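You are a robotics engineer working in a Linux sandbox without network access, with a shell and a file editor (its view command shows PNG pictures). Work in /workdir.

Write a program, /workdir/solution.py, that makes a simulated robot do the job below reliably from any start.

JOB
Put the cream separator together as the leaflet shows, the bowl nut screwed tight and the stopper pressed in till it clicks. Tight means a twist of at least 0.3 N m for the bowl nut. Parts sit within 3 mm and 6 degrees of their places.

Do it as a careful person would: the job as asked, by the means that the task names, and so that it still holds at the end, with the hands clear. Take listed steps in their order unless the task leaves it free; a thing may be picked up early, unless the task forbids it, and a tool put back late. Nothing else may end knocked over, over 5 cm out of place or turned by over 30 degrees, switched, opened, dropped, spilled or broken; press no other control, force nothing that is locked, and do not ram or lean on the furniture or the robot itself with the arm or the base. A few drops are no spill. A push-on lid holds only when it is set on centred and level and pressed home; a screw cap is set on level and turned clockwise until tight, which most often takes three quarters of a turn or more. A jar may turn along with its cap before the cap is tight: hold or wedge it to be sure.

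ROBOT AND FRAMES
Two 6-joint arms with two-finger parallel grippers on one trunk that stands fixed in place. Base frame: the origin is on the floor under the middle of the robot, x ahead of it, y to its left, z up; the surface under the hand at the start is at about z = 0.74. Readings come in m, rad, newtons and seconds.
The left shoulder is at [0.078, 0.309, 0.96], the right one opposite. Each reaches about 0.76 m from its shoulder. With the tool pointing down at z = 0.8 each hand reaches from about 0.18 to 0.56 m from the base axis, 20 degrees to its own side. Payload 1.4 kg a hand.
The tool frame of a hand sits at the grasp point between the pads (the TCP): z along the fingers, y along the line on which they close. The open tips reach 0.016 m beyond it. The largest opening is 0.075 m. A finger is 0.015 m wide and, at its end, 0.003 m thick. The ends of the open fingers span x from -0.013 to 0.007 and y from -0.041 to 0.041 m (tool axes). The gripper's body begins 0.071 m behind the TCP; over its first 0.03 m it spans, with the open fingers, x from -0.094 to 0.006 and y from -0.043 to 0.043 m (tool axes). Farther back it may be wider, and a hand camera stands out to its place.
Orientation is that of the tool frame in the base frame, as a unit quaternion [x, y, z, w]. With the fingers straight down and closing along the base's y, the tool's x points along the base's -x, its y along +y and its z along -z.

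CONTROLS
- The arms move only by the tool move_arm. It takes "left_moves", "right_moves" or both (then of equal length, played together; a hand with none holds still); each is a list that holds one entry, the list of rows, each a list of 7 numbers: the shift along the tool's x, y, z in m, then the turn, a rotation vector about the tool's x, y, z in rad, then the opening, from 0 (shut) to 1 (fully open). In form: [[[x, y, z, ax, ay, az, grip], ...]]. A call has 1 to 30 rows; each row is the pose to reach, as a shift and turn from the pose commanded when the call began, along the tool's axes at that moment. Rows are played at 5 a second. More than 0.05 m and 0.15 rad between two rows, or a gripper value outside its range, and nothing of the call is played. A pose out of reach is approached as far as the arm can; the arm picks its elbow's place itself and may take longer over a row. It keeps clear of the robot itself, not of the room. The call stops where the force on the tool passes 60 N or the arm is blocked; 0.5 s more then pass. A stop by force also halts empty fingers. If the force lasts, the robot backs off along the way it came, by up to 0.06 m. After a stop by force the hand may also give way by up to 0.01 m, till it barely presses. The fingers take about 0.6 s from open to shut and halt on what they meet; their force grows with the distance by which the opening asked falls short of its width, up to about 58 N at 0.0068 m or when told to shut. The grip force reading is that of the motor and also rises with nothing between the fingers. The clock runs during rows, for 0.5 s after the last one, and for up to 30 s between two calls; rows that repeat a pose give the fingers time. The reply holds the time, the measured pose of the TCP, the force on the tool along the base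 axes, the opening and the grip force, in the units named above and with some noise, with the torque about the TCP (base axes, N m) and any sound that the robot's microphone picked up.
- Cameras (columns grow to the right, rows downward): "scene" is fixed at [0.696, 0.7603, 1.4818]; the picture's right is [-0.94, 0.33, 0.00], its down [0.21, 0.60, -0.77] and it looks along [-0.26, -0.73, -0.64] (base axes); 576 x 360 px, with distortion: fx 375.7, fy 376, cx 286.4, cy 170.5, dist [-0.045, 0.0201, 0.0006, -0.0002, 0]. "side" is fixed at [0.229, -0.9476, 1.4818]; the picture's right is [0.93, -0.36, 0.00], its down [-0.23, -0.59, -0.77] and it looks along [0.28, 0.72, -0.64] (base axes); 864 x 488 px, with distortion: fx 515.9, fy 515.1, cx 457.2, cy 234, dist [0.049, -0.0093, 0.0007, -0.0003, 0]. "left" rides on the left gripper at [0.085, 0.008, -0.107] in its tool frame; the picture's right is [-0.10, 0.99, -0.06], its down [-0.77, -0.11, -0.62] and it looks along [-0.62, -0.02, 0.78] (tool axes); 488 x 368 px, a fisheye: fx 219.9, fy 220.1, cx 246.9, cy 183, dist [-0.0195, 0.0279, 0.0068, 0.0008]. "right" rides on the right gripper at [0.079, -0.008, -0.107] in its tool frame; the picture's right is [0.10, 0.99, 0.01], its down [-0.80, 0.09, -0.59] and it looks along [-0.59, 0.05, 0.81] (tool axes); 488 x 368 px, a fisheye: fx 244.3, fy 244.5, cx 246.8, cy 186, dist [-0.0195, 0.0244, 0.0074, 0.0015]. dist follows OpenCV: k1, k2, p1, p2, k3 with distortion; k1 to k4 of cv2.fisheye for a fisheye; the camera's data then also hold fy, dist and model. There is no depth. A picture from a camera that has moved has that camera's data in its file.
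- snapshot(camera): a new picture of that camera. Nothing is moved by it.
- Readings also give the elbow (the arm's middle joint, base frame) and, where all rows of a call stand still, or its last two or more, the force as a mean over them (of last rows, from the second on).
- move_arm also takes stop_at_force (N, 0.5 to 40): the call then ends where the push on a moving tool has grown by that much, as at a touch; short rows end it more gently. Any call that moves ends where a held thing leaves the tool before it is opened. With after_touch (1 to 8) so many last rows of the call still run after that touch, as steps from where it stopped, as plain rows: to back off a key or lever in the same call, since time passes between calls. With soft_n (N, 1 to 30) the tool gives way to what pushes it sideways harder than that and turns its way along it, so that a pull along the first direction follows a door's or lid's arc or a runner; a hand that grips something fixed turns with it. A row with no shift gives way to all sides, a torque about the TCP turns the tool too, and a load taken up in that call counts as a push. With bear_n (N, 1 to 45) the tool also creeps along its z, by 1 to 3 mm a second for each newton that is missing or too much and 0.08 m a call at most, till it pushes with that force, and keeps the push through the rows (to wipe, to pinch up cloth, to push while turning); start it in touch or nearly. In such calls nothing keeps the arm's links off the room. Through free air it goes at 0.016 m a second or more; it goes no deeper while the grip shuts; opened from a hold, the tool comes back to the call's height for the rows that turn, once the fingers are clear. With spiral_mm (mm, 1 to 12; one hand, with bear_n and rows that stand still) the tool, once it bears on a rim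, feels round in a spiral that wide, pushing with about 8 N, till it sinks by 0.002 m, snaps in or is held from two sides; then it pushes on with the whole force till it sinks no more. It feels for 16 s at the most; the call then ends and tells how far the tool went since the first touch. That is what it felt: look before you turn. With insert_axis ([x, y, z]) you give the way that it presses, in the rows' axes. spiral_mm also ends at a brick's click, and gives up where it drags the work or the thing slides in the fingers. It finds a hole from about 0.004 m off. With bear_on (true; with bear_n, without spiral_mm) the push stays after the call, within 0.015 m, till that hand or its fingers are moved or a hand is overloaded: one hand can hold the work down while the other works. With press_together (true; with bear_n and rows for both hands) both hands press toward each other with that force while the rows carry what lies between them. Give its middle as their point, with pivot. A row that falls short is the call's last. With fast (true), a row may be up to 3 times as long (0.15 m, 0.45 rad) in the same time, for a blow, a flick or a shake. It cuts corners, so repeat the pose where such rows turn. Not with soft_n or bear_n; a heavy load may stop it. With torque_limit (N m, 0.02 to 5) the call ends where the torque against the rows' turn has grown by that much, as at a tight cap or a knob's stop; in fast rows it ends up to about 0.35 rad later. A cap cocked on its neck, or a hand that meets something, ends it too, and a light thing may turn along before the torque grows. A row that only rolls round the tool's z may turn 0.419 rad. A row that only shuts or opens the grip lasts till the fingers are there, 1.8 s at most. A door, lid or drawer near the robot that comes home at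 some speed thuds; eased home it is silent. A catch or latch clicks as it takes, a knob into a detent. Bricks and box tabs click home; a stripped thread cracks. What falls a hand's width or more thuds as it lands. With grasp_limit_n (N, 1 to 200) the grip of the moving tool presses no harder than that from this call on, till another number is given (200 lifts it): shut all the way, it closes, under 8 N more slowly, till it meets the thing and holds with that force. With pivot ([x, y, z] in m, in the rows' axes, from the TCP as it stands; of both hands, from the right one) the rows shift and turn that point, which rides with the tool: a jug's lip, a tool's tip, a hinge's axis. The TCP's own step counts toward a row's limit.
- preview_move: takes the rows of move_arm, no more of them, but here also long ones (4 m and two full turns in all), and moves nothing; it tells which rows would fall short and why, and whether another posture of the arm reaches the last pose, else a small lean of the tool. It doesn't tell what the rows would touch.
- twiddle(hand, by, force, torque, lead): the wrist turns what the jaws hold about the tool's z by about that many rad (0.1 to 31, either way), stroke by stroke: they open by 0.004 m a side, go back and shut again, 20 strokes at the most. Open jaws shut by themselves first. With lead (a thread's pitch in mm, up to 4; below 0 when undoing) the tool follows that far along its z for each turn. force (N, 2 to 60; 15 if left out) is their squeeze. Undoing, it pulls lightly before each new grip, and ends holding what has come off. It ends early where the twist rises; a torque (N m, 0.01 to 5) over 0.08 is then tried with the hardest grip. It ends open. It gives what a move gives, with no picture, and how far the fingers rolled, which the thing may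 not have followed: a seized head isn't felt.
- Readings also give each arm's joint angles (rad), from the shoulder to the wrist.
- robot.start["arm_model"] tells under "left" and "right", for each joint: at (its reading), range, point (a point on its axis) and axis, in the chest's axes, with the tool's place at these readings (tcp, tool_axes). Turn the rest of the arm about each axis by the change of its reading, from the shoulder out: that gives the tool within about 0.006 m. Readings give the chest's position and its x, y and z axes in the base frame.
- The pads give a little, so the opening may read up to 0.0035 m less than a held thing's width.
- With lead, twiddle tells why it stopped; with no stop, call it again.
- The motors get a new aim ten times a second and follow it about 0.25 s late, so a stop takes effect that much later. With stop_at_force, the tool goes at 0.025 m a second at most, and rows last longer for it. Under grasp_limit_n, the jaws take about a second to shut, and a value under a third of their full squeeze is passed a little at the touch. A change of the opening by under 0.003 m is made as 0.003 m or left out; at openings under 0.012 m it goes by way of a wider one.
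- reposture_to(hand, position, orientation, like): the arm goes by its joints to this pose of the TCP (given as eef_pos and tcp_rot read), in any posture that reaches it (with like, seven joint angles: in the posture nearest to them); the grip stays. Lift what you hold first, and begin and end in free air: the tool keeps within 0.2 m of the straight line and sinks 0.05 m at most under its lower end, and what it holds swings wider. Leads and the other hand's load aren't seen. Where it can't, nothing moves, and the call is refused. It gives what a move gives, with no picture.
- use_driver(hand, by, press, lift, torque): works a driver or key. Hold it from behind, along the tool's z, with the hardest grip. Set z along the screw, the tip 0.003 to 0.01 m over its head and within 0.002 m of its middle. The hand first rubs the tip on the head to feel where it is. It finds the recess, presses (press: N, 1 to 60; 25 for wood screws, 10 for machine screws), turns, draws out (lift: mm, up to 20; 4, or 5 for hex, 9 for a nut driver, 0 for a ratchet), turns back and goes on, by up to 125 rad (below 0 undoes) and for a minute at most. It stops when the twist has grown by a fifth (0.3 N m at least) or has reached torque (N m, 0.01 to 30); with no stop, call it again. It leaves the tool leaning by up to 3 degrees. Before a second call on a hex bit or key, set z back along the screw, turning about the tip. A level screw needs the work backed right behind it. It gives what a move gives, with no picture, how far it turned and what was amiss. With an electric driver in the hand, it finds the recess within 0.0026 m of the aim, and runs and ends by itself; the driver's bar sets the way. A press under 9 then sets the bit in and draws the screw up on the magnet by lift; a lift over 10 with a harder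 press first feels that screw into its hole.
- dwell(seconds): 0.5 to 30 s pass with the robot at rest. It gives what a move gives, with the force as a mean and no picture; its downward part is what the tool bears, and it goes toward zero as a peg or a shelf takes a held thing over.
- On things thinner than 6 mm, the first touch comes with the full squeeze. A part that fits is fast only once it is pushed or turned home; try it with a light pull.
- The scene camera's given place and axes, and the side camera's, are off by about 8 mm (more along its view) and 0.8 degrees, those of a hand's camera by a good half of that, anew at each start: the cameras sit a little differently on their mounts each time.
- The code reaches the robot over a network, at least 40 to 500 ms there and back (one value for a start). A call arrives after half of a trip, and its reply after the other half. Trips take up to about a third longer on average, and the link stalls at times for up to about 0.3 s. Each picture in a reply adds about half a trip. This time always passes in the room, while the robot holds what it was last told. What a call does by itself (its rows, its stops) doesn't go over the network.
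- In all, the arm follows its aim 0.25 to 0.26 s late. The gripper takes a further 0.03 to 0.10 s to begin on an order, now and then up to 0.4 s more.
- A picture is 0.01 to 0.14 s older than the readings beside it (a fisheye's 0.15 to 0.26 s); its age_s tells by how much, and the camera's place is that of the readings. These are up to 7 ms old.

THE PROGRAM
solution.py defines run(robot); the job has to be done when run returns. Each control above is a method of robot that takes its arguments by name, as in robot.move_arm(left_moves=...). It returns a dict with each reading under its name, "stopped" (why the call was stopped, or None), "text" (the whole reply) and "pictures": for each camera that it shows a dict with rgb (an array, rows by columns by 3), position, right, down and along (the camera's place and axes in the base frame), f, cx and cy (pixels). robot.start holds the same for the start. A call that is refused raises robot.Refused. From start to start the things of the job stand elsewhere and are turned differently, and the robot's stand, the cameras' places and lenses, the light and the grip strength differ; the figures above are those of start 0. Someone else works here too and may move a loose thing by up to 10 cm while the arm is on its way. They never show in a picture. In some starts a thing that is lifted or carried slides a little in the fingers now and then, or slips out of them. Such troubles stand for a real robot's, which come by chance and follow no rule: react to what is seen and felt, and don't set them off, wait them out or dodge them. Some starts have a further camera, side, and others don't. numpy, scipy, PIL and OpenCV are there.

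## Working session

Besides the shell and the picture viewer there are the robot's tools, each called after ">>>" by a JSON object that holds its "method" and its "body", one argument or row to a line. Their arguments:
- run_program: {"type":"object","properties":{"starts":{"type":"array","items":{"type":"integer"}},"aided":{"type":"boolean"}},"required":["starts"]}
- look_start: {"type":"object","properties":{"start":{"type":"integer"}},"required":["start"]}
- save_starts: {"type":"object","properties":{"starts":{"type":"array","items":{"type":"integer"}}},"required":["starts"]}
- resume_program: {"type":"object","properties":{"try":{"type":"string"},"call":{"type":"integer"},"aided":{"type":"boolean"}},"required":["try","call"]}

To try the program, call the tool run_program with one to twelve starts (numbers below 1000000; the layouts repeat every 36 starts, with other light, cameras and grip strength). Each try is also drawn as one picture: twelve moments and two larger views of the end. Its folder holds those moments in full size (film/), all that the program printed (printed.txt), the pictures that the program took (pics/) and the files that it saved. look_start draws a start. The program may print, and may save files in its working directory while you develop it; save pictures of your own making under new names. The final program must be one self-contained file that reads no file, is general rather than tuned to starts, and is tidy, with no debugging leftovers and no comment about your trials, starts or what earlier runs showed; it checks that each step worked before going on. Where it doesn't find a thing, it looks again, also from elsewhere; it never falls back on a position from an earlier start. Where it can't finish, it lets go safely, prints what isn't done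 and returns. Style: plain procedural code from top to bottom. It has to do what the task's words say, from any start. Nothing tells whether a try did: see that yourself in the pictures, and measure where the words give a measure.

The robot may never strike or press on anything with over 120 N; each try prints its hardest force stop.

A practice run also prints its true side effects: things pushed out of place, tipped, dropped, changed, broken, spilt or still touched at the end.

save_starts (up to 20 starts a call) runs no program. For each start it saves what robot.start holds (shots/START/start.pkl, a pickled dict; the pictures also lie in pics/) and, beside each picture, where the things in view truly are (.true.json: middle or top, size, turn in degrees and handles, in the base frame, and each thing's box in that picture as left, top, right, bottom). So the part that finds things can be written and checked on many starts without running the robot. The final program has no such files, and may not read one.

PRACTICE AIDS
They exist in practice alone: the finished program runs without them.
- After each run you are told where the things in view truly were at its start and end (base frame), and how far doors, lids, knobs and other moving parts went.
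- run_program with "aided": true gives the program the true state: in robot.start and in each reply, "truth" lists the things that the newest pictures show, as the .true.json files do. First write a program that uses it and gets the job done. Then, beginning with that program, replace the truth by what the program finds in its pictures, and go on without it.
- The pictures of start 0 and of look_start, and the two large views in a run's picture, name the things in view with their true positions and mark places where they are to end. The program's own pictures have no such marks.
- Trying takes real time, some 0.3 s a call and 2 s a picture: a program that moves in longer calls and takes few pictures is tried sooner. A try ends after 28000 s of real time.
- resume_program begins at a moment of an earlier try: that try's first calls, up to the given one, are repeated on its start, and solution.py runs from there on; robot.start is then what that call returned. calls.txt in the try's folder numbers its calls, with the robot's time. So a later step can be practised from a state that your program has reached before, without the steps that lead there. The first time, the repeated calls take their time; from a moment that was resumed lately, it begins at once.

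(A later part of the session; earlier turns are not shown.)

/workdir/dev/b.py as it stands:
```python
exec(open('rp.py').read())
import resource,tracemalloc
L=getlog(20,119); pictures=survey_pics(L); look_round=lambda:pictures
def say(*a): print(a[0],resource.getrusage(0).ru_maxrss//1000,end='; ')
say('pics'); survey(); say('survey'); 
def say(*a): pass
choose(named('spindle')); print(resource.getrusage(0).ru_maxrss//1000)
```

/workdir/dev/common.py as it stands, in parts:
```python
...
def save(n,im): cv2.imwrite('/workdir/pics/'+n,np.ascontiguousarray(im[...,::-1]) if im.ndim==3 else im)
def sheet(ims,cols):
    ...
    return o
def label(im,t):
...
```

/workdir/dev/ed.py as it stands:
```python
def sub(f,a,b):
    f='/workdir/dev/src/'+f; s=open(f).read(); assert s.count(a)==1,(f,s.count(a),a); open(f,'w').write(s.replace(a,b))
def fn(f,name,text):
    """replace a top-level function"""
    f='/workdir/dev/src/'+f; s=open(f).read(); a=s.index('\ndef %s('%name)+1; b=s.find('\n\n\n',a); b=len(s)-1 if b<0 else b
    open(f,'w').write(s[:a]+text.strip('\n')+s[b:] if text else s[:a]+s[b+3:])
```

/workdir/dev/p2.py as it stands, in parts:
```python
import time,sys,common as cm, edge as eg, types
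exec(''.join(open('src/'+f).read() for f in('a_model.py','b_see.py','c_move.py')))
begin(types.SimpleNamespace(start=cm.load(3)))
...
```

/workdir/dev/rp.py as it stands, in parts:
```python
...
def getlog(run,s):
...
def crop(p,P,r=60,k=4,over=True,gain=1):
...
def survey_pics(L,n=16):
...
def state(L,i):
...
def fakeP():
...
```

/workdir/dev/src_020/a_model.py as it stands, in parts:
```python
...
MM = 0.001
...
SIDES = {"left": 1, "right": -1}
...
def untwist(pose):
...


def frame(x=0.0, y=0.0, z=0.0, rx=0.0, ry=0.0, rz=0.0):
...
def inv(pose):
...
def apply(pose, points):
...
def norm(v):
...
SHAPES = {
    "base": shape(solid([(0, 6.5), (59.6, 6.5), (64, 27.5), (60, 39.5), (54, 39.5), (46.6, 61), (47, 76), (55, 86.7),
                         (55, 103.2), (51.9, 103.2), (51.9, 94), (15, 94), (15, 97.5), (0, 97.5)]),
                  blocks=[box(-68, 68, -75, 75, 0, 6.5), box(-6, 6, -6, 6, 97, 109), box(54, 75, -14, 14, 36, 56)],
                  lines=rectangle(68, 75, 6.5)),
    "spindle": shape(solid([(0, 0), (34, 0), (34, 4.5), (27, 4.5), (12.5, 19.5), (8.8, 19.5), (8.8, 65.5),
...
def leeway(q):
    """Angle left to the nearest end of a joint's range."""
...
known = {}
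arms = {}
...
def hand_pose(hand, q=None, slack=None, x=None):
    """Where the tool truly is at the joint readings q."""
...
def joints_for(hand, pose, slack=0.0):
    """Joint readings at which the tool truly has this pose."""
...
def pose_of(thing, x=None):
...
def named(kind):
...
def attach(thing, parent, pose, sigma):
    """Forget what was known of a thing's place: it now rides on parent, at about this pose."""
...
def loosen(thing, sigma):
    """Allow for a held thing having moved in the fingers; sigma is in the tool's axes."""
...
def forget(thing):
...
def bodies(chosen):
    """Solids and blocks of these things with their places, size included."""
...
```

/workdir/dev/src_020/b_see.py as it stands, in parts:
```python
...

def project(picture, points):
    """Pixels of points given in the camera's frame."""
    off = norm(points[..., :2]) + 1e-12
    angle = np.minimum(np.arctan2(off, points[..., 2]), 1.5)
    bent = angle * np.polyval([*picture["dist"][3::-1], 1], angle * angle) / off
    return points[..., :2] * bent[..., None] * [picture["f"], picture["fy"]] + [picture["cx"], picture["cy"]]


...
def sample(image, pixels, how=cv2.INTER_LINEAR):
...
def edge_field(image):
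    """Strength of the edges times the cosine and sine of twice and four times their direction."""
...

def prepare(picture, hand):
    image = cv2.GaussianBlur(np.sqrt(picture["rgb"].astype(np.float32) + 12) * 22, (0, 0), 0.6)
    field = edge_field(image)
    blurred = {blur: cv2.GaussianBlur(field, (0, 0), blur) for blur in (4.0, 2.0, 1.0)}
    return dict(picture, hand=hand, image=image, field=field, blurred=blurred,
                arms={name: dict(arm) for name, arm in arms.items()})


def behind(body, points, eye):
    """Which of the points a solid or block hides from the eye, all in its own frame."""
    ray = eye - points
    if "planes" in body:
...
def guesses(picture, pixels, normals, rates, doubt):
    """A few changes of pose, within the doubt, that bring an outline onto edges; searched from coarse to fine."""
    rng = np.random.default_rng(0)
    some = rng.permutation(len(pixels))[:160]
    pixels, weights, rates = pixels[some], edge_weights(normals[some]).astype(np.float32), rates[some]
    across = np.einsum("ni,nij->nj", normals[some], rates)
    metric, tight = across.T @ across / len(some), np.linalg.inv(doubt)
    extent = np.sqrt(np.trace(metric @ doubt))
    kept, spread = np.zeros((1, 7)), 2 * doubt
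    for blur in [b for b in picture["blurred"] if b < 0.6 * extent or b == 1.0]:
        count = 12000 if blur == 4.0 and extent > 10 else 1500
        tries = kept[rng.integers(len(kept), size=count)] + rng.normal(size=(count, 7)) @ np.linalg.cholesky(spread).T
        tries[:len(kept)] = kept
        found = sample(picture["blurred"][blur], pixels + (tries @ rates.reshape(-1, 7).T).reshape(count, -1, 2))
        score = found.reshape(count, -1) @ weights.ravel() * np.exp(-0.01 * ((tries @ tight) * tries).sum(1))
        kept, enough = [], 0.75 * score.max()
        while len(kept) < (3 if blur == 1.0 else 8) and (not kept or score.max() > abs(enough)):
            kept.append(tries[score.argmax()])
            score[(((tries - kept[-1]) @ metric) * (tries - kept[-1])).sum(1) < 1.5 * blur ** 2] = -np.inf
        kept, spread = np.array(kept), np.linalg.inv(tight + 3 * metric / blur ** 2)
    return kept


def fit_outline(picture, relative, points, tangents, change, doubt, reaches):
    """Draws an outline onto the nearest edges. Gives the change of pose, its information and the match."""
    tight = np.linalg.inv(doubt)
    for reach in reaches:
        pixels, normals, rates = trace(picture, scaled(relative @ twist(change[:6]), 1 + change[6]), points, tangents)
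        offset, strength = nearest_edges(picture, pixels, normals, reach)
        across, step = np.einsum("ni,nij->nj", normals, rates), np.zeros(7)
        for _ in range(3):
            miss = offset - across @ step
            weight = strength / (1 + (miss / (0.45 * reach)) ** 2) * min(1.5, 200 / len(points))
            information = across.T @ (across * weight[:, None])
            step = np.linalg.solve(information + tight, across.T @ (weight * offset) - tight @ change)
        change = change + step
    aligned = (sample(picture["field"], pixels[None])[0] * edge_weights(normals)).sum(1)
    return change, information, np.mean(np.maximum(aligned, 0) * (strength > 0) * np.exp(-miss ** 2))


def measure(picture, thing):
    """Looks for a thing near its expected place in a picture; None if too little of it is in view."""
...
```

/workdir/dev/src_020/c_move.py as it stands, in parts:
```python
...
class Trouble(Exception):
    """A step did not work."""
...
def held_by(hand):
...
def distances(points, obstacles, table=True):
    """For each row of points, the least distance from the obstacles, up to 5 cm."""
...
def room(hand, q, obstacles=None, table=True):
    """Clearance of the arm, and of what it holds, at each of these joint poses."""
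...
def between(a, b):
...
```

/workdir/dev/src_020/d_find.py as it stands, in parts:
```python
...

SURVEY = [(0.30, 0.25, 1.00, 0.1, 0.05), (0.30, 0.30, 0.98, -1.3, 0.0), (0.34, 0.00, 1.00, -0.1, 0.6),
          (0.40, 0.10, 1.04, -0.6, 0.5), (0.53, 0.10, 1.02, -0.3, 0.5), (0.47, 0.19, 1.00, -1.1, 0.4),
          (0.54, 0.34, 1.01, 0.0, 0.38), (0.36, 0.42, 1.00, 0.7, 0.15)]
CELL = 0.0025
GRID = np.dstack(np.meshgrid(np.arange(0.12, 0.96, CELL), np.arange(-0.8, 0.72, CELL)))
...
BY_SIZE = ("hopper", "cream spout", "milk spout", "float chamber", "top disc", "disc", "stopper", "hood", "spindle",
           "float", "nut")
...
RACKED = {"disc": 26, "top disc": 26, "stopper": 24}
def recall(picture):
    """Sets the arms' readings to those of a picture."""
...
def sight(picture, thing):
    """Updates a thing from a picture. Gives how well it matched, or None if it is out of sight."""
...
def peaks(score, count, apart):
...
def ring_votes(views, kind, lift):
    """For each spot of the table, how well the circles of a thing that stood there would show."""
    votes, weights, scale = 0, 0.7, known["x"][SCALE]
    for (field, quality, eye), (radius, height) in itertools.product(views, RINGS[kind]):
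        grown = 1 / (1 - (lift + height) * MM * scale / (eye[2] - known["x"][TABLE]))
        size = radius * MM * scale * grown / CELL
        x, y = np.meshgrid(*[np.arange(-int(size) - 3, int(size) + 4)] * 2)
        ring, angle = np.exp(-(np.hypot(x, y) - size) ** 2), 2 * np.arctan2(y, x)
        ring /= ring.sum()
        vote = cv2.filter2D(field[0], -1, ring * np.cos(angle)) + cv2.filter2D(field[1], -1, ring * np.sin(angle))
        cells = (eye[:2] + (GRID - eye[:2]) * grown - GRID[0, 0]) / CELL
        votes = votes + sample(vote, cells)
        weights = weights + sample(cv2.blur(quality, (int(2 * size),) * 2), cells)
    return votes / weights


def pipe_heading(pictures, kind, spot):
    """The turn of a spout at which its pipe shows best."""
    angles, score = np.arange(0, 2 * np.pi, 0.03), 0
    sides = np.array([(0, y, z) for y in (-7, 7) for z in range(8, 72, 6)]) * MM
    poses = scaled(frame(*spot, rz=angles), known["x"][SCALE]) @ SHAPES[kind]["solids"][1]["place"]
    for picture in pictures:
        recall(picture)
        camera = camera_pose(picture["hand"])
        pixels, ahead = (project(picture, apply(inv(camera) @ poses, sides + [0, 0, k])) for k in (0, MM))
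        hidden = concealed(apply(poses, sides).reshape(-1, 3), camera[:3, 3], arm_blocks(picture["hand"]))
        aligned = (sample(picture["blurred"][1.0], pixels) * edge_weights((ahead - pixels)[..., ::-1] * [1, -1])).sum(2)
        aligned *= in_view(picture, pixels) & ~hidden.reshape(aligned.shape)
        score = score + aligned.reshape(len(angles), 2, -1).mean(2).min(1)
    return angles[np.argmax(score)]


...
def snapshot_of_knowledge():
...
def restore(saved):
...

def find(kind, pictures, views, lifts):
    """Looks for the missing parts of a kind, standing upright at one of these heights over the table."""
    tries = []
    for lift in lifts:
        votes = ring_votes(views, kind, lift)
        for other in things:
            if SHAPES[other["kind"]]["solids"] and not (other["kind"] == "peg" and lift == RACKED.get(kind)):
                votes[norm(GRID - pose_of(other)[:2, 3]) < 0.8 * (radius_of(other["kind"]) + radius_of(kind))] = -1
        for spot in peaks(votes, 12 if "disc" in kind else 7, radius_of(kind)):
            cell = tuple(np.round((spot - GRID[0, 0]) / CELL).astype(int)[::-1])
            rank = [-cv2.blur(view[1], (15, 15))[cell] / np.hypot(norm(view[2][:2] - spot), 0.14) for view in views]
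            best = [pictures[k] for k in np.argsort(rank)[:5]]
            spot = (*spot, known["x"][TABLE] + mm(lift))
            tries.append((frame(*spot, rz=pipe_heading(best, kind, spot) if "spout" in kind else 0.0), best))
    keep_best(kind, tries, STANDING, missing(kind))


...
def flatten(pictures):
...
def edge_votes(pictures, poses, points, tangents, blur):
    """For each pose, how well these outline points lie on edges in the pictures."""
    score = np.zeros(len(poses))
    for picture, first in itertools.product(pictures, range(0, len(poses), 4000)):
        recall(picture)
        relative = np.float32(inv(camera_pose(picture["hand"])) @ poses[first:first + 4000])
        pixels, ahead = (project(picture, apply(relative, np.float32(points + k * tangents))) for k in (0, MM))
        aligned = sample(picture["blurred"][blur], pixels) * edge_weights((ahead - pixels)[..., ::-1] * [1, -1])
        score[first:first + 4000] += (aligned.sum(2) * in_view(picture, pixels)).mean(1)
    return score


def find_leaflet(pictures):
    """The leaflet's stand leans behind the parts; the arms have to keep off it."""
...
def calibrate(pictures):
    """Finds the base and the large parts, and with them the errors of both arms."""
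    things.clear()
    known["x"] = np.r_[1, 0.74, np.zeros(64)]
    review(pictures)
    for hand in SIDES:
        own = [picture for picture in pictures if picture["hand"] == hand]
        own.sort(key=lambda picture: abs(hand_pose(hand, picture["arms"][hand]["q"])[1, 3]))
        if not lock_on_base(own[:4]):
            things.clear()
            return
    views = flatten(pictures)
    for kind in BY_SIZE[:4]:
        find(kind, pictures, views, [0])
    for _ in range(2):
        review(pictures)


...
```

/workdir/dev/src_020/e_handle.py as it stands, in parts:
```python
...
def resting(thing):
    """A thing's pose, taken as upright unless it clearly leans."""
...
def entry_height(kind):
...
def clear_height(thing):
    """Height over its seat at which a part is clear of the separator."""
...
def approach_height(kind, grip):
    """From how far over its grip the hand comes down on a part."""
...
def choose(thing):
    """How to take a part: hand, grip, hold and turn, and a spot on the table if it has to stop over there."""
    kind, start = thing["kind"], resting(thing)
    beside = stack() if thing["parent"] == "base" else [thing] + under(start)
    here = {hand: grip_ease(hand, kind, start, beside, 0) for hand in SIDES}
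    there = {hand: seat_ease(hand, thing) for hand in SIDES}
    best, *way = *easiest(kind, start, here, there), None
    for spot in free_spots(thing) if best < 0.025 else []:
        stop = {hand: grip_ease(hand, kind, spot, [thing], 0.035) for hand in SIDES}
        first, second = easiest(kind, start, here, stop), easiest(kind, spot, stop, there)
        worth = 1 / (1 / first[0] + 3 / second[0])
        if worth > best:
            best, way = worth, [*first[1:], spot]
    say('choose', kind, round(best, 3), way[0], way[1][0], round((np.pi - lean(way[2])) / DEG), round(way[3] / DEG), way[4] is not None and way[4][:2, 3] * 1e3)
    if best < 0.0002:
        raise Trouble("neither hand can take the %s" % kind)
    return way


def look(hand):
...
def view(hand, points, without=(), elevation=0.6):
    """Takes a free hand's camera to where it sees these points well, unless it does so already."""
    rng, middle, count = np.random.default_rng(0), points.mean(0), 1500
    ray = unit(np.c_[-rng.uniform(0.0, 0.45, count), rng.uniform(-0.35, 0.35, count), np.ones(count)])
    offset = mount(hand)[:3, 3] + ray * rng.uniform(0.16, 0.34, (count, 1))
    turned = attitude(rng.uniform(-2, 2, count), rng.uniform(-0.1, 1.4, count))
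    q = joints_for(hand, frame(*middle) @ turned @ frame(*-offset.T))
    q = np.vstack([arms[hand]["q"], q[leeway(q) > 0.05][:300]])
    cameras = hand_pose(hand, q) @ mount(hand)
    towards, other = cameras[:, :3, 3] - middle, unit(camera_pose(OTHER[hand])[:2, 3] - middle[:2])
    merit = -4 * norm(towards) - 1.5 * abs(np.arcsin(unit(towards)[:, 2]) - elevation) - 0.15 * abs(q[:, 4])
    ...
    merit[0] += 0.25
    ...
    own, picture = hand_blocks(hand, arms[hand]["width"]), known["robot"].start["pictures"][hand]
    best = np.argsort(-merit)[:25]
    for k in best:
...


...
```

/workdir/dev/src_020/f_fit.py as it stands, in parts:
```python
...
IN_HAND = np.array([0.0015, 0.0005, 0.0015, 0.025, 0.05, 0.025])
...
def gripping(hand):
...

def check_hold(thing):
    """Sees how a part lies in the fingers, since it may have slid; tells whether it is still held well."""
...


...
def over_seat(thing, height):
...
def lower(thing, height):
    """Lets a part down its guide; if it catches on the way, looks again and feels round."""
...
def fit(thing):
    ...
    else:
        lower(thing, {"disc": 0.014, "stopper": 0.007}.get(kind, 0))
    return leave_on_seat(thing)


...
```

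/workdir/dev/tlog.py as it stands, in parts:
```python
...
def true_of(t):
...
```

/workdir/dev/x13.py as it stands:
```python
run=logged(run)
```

```bash
cd /workdir/dev; python - <<'E'
from ed import *
fn('b_see.py','prepare','''
def prepare(picture, hand):
    image = cv2.GaussianBlur(np.sqrt(picture["rgb"].astype(np.float32) + 12) * 22, (0, 0), 0.6)
    field = edge_field(image)
    edges = {blur: np.uint8(cv2.GaussianBlur(field, (0, 0), blur) * 127 + 127.5) for blur in (*BLURS, SHARP)}
    return dict(picture, hand=hand, image=image, edges=edges, arms={name: dict(arm) for name, arm in arms.items()})


def edges_at(picture, blur, pixels):
    return sample(picture["edges"][blur], pixels) / np.float32(127) - 1
''')
sub('b_see.py','''def project(''','''BLURS = (4.0, 2.0, 1.0)
SHARP = 0.1


def project(''')
sub('b_see.py','for b in picture["blurred"] if','for b in BLURS if')
sub('b_see.py','sample(picture["blurred"][blur], pixels +','edges_at(picture, blur, pixels +')
sub('b_see.py','sample(picture["field"], pixels[None])','edges_at(picture, SHARP, pixels[None])')
sub('d_find.py','sample(picture["blurred"][1.0], pixels)','edges_at(picture, 1.0, pixels)')
sub('d_find.py','sample(picture["blurred"][blur], pixels)','edges_at(picture, blur, pixels)')
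sub('d_find.py','''SURVEY = [(0.30, 0.25, 1.00, 0.1, 0.05), (0.30, 0.30, 0.98, -1.3, 0.0), (0.34, 0.00, 1.00, -0.1, 0.6),
          (0.40, 0.10, 1.04, -0.6, 0.5), (0.53, 0.10, 1.02, -0.3, 0.5), (0.47, 0.19, 1.00, -1.1, 0.4),
          (0.54, 0.34, 1.01, 0.0, 0.38), (0.36, 0.42, 1.00, 0.7, 0.15)]''','''SURVEY = [(0.30, 0.25, 1.00, 0.1, 0.05), (0.30, 0.30, 0.98, -1.3, 0.0), (0.25, 0.14, 0.98, 0.3, -0.1),
          (0.34, 0.00, 1.00, -0.1, 0.6), (0.40, 0.10, 1.04, -0.6, 0.5), (0.53, 0.10, 1.02, -0.3, 0.5),
          (0.47, 0.19, 1.00, -1.1, 0.4), (0.54, 0.34, 1.01, 0.0, 0.38), (0.48, 0.42, 1.00, 0.6, 0.25),
          (0.28, 0.36, 0.98, 1.2, 0.0)]''')
sub('d_find.py','''        for spot in peaks(votes, 12''','''        if named("leaflet"):
            votes[(abs(apply(inv(pose_of(named("leaflet"))), GRID @ np.eye(2, 3))[..., :2] - [0.2, 0]) < 0.21).all(2)] = -1
        for spot in peaks(votes, 12''')
sub('d_find.py','''        views = flatten(pictures)
        for kind in filter(missing, BY_SIZE):
            find(kind, pictures, views, [RACKED.get(kind, 0)])
        if not named("leaflet"):
            find_leaflet(pictures)
''','''        views = flatten(pictures)
        if not named("leaflet"):
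            find_leaflet(pictures)
        for kind in filter(missing, BY_SIZE):
            find(kind, pictures, views, [RACKED.get(kind, 0)])
''')
fn('c_move.py','route','''
def way_points(hand, ends):
    """Joint poses over the two ends of a move and over the way between them."""
    rng = np.random.default_rng(len(known["shunned"]))
    share = np.r_[np.repeat([0, 1], 4), np.clip(rng.uniform(-0.3, 1.3, 300), 0, 1)][:, None]
    level = hand_pose(hand, ends[0] + share * (ends[1] - ends[0]))
    shift, tilt = rng.normal([-0.03, 0, 0.06], 0.06, (len(share), 3)), rng.choice([0, 0, -0.2, -0.4], len(share))
    shift[::2, 2] += level[:, 2, 3].max() - level[::2, 2, 3]
    shift[:8], tilt[:8] = [(0, 0, z) for z in (0.025, 0.05, 0.09, 0.14)] * 2, 0
    swung = [ends[0] + part * (ends[1] - ends[0]) - [0, angle, 0, 0, 0, 0]
             for part in (0, 0.5, 1) for angle in (0.07, 0.15, 0.3, 0.5)]
    nodes = np.vstack([swung, joints_for(hand, frame(*shift.T) @ level @ frame(ry=tilt))])
    nodes = nodes[leeway(nodes) > 0][:160]
    return nodes[room(hand, nodes) > 0.02]


def route(hand, goal):
    """Joint path to the goal, by up to two way points, that keeps clear of everything; or None."""
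    ends = np.array([arms[hand]["aim"], goal])
    end_poses, end_room, nodes = hand_pose(hand, ends), room(hand, ends), np.vstack([ends, way_points(hand, ends)])
    cost = norm((nodes[:, None] - nodes) * [1, 1, 1, 0.5, 0.4, 0.3]) + 0.05
    checked, blame = {}, np.zeros(len(nodes))
    for _ in range(400):
        total = (cost[0] + blame)[:, None] + cost + cost[1] + blame
        first, second = np.unravel_index(total.argmin(), total.shape)
        if not np.isfinite(total[first, second]):
            break
        legs = [leg for leg in ((0, first), (first, second), (second, 1)) if leg[0] != leg[1]]
        for a, b in sorted(legs, key=min):
            if (a, b) not in checked:
                path = between(nodes[a], nodes[b])
                away = norm(hand_pose(hand, path)[:, None, :3, 3] - end_poses[:, :3, 3])
                if (room(hand, path) < np.minimum(0.022, (end_room - 0.003 + 0.15 * away).min(1))).any():
                    cost[a, b] = cost[b, a] = np.inf
                    blame[[a, b]] += 0.03 * (min(a, b) > 1)
                    break
                checked[a, b] = path
        else:
            return np.vstack([checked[leg] for leg in legs])
    return None
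''')
fn('f_fit.py','check_hold','''
def between_pads(thing):
    hand = thing["parent"]
    x, z = np.mgrid[-9:7:3, -5:17:3].reshape(2, -1) * MM
    pads = np.array([np.c_[x, 0 * x + side * arms[hand]["width"] / 2, z] for side in (1, -1)])
    return distances(apply(hand_pose(hand), pads), bodies([thing]), table=False).max() < 0.003


def check_hold(thing):
    """Sees how a part lies in the fingers, since it may have slid; tells whether it is still held well."""
    hand = thing["parent"]
    if not gripping(hand):
        raise Trouble("the %s has slipped out" % thing["kind"])
    held = inv(hand_pose(hand)) @ pose_of(thing)
    loosen(thing, IN_HAND)
    picture = look(hand)
    trials, tool, pads = [(max(thing["match"] or 0, 0.2), snapshot_of_knowledge())], hand_pose(hand), frame(z=0.0095)
    if trials[0][0] < 0.34:
        for slide, swing in itertools.product(np.arange(0, 0.04, 0.008), np.arange(-0.6, 0.7, 0.3)):
            restore(trials[0][1])
            slid = inv(tool) @ frame(z=-slide) @ tool @ held
            attach(thing, hand, tool @ pads @ frame(ry=swing) @ inv(pads) @ slid, np.zeros(6))
            loosen(thing, IN_HAND * 2.5)
            thing["match"] = sight(picture, thing)
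            trials.append(((thing["match"] or 0) * between_pads(thing) - 0.08, snapshot_of_knowledge()))
        restore(max(trials, key=lambda trial: trial[0])[1])
        say('WIDE', trials[0][0], max(t[0] for t in trials[1:]))
    moved = untwist(inv(hand_pose(hand)) @ pose_of(thing) @ thing["hold"])
    say(' hold', thing["match"], moved * 1e3, arms[hand]["width"], true_of(thing))
    return norm(moved[:3]) < 0.012 and norm(moved[3:]) < 0.25
''')
sub('f_fit.py','''    else:
        lower(thing, {"disc"''','''    else:
        if entry_height(kind) > 0.018:
            lower(thing, entry_height(kind) - 0.007)
        lower(thing, {"disc"''')
sub('e_handle.py','np.argsort(-merit)[:25]','np.argsort(-merit)[:70]')
sub('e_handle.py','''    if best < 0.0002:
''','''    if best < 0.0002:
        if thing["parent"] == "table":
            forget(thing)
''')
E
cat > a.py <<'E'
exec(open('rp.py').read())
np.set_printoptions(precision=3,suppress=True,linewidth=200)
for r,s,i,hand in((19,4,484,'right'),(20,108,729,'left'),(20,114,652,'left'),(20,114,656,'left'),(20,118,622,'left')):
    L=getlog(r,s); state(L,i); fakeP()
    t=held_by(hand); entry=entry_height(t['kind'])
    heights = np.linspace(clear_height(t), entry + 0.01, 9)
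    Q=joints_for(hand, over_seat(t, heights)); t0=time.time()
    print([route(hand,q) is not None for q in Q],time.time()-t0,between_pads(t))
L=getlog(20,118); state(L,610); fakeP(); t=named('stopper'); hand,grip,hold,_,_=choose(t)
q=joints_for(hand,frame(z=approach_height('stopper', grip))@resting(t)@hold); print(q,room(hand,q[None]),room(hand,arms[hand]['q'][None]),route(hand,q) is not None)
L=getlog(20,114); state(L,65); print(between_pads(named('spindle')))
L=getlog(20,109); state(L,256); print(between_pads(held_by('left')))
n=0
for s in (108,109,114):
    L=getlog(20,s)
    for i in range(1,len(L)):
        state(L,i)
        for h in SIDES:
            if held_by(h) and not between_pads(held_by(h)): print(s,i,held_by(h)['kind'],end='; ')
E
python a.py; python p3.py 20:119 20:109 20:108; python b.py
```

```text
[True, True, True, True, True, True, True, True, True] 8.764814853668213 True
[True, True, True, True, True, True, True, True, True] 12.979066371917725 True
[True, True, True, True, True, True, True, True, True] 8.294694662094116 True
[True, True, True, True, True, True, True, True, True] 7.673790216445923 True
[True, True, True, True, True, True, True, True, True] 20.270607948303223 True
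choose stopper 0.204 right 0 45 45 False
[ 0.977  0.659  1.38   0.892 -0.768 -1.277] [0.018] [0.037] True
True
False
109 199 disc; 109 200 disc; 109 201 disc; 109 202 disc; 109 256 disc; 109 257 disc; 109 258 disc; 109 259 disc; 109 260 disc; 109 261 disc; 109 262 disc; 109 263 disc; 109 264 disc; 109 265 disc; 109 266 disc; 20:119 50s chi 11 max 1.5 base 122/25 base 197/198 hopper 51/11 cream s 52/19 milk sp 45/28 float c 39/13 top dis 35/15 disc 24/20 stopper 41/10 hood 48/23 spindle 44/15 float 55/15 nut 45/11 disc 24/21
  s 0.961/0.955 dz -1.6 yaw 5.6/6 spi 4 dis 74 dis 5 dis 5 dis 4 dis 5 dis 5 bra 5 hoo 4 mil 4 (0) cre 6 (-1) cha 5 flo 5 hop 5 nut 4 sto 5
   leaflet [661.5 323.9] 9 0.99 rack [308.4 291.9] 6
20:109 49s chi 18 max 1.3 base 139/182 base 158/157 hopper 50/11 cream s 46/17 milk sp 41/24 float c 35/12 top dis 33/16 disc 34/18 stopper 7/3 hood 44/14 spindle 43/17 float 49/16 nut 40/20 stopper 7/7
  s 0.924/0.925 dz 0.6 yaw -3.0/-3 spi 1 dis 1 dis 1 dis 1 dis 1 dis 1 dis 1 bra 1 hoo 2 mil 2 (-1) cre 4 (0) cha 1 flo 4 hop 3 nut 2 stopper MISSING
   leaflet [692.   73.2] -6 1.04 rack [378.3 164.9] 177
20:108 46s chi 23 max 1.9 base 188/189 base 204/205 hopper 55/12 cream s 53/20 milk sp 48/28 float c 39/13 top dis 42/17 disc 40/17 stopper 44/16 hood 56/11 spindle 53/16 float 63/17 nut 48/15
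  s 1.038/1.040 dz 2.4 yaw -3.3/-3 spi 3 dis 1 dis 1 dis 1 dis 1 dis 1 dis 1 bra 1 hoo 3 mil 6 (-0) cre 2 (-1) cha 3 flo 4 hop 6 nut 4 sto 2
   leaflet [785.8 151. ] 0 0.96 rack [458.4 235.1] 177
pics 221; base 330; base 330; hopper 330; cream spout 330; milk spout 330; float chamber 330; top disc 351; disc 351; stopper 351; hood 351; spindle 351; float 351; nut 351; disc 351; survey 351; 351
```

```bash
cd /workdir/dev; grep "^[0-9]* stopper" ../runs/020_start109/out.txt | cut -c1-120; cat > a.py <<'E'
exec(open('rp.py').read())
np.set_printoptions(precision=3,suppress=True,linewidth=200)
L=getlog(20,109); P=survey_pics(L); state(L,130); fakeP()
t=named('stopper'); c=pose_of(t)[:3,3]; print(c,known['x'][:2]); ims=[]
for k,p in enumerate(P):
    recall(p); s=measure(p,t)
    if s: print(k,round(s['match'],2),end='; '); ims+=[cm.label(crop(p,c+[0,0,.04],50,3,False),k),crop(p,c+[0,0,.04],50,3)]
cm.save('a.png',cm.sheet(ims[:12],6))
forget(t); V=flatten(P); v=ring_votes(V,'stopper',24)
print([(p,round(float(v[tuple(np.round((p - GRID[0, 0]) / CELL).astype(int)[::-1])]),3)) for p in peaks(v,14,.012)])
for o in things:
    if SHAPES[o['kind']]['solids']: print(o['kind'],round(norm(pose_of(o)[:2,3]-c[:2]),3),end=' ')
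E
python a.py
```

```text
52 stopper [(0.04, 0.14, 0.39), (0.03, 0.14, 0.3), (0.02, 0.14, -0.37)]
52 stopper [(0.09, 0.14, -0.31), (0.08, 0.15, 0.33), (0.07, 0.14, -0.34)]
103 stopper [(0.4, 0.41, 0.05), (0.1, 0.15, -0.36), (0.09, 0.14, 0.43)]
[0.412 0.052 0.756] [0.924 0.734]
0 0.41; 1 0.3; 2 0.46; 3 0.47; 5 0.39; 8 0.44; 9 0.31; 10 0.54; 11 0.45; 13 0.33; [(array([0.143, 0.402]), 0.534), (array([0.143, 0.387]), 0.532), (array([0.143, 0.372]), 0.527), (array([ 0.143, -0.368]), 0.527), (array([0.143, 0.415]), 0.514), (array([ 0.143, -0.335]), 0.513), (array([0.143, 0.347]), 0.511), (array([0.143, 0.36 ]), 0.51), (array([ 0.143, -0.355]), 0.507), (array([0.143, 0.327]), 0.505), (array([0.41 , 0.052]), 0.503), (array([0.143, 0.302]), 0.5), (array([ 0.143, -0.303]), 0.486), (array([ 0.143, -0.318]), 0.48)]
base 0.183 hopper 0.532 cream spout 0.521 milk spout 0.308 float chamber 0.167 top disc 0.074 disc 0.167 disc 0.148 disc 0.222 disc 0.235 disc 0.107 disc 0.078 hood 0.308 spindle 0.183 float 0.382 nut 0.267 
```

View /workdir/pics/a.png

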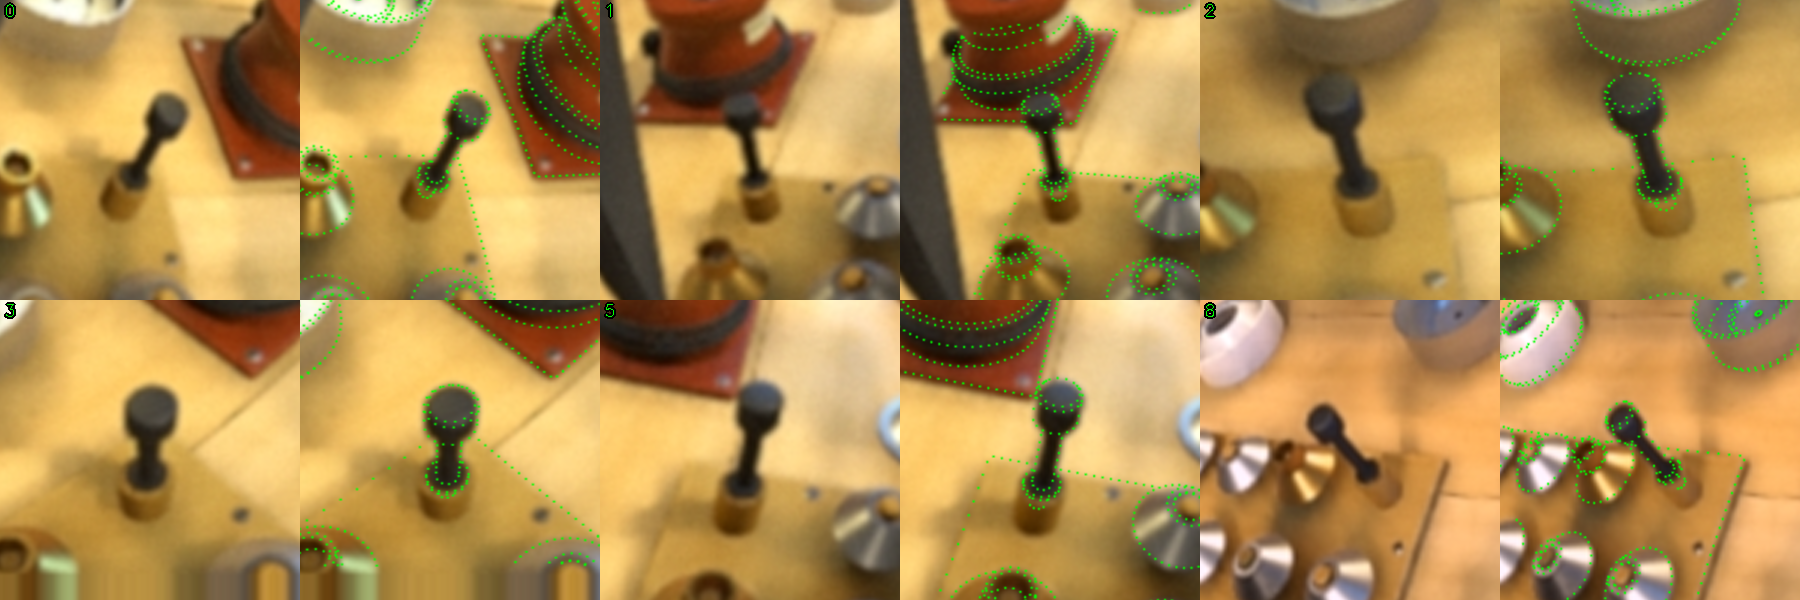

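```bash
cd /workdir/dev; python - <<'E'
from ed import *
sub('d_find.py','''        cells = (eye[:2]''','''        vote[[0, -1], :] = vote[:, [0, -1]] = 0
        cells = (eye[:2]''')
sub('d_find.py','''        votes = ring_votes(views, kind, lift)
''','''        votes = ring_votes(views, kind, lift) * open_table()
''')
sub('d_find.py','''        if named("leaflet"):
            votes[(abs(apply(inv(pose_of(named("leaflet"))), GRID @ np.eye(2, 3))[..., :2] - [0.2, 0]) < 0.21).all(2)] = -1
''','')
sub('d_find.py','''def find(kind''','''def open_table():
    """The spots that are neither under the trunk nor under or behind the leaflet, whose drawings show the parts."""
    spots = GRID[..., 0] > 0.16
    if named("leaflet"):
        local = apply(inv(pose_of(named("leaflet"))), GRID @ np.eye(2, 3))
        spots &= (abs(local[..., :2] - [0.2, 0]) > 0.21).any(2)
    return spots


def find(kind''')
sub('d_find.py','12 if "disc" in kind else 7','14 if "disc" in kind else 8')
E
python p3.py 20:109; bash build.sh tlog.py x13.py; (while sleep 20; do free -m | awk 'NR==2{print $3}'; done > /tmp/mem.txt 2>&1 &)
```

```text
20:109 50s chi 18 max 1.4 base 139/182 base 158/157 hopper 50/11 cream s 46/16 milk sp 41/24 float c 35/12 top dis 33/16 disc 34/18 stopper 42/12 hood 45/18 spindle 43/16 float 50/16 nut 40/15
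  s 0.923/0.925 dz 0.3 yaw -3.0/-3 spi 1 dis 1 dis 1 dis 1 dis 1 dis 1 dis 2 bra 1 hoo 2 mil 2 (-1) cre 4 (0) cha 1 flo 4 hop 3 nut 2 sto 2
   leaflet [692.   73.2] -6 1.04 rack [378.3 164.5] 177
2059 /workdir/solution.py
```

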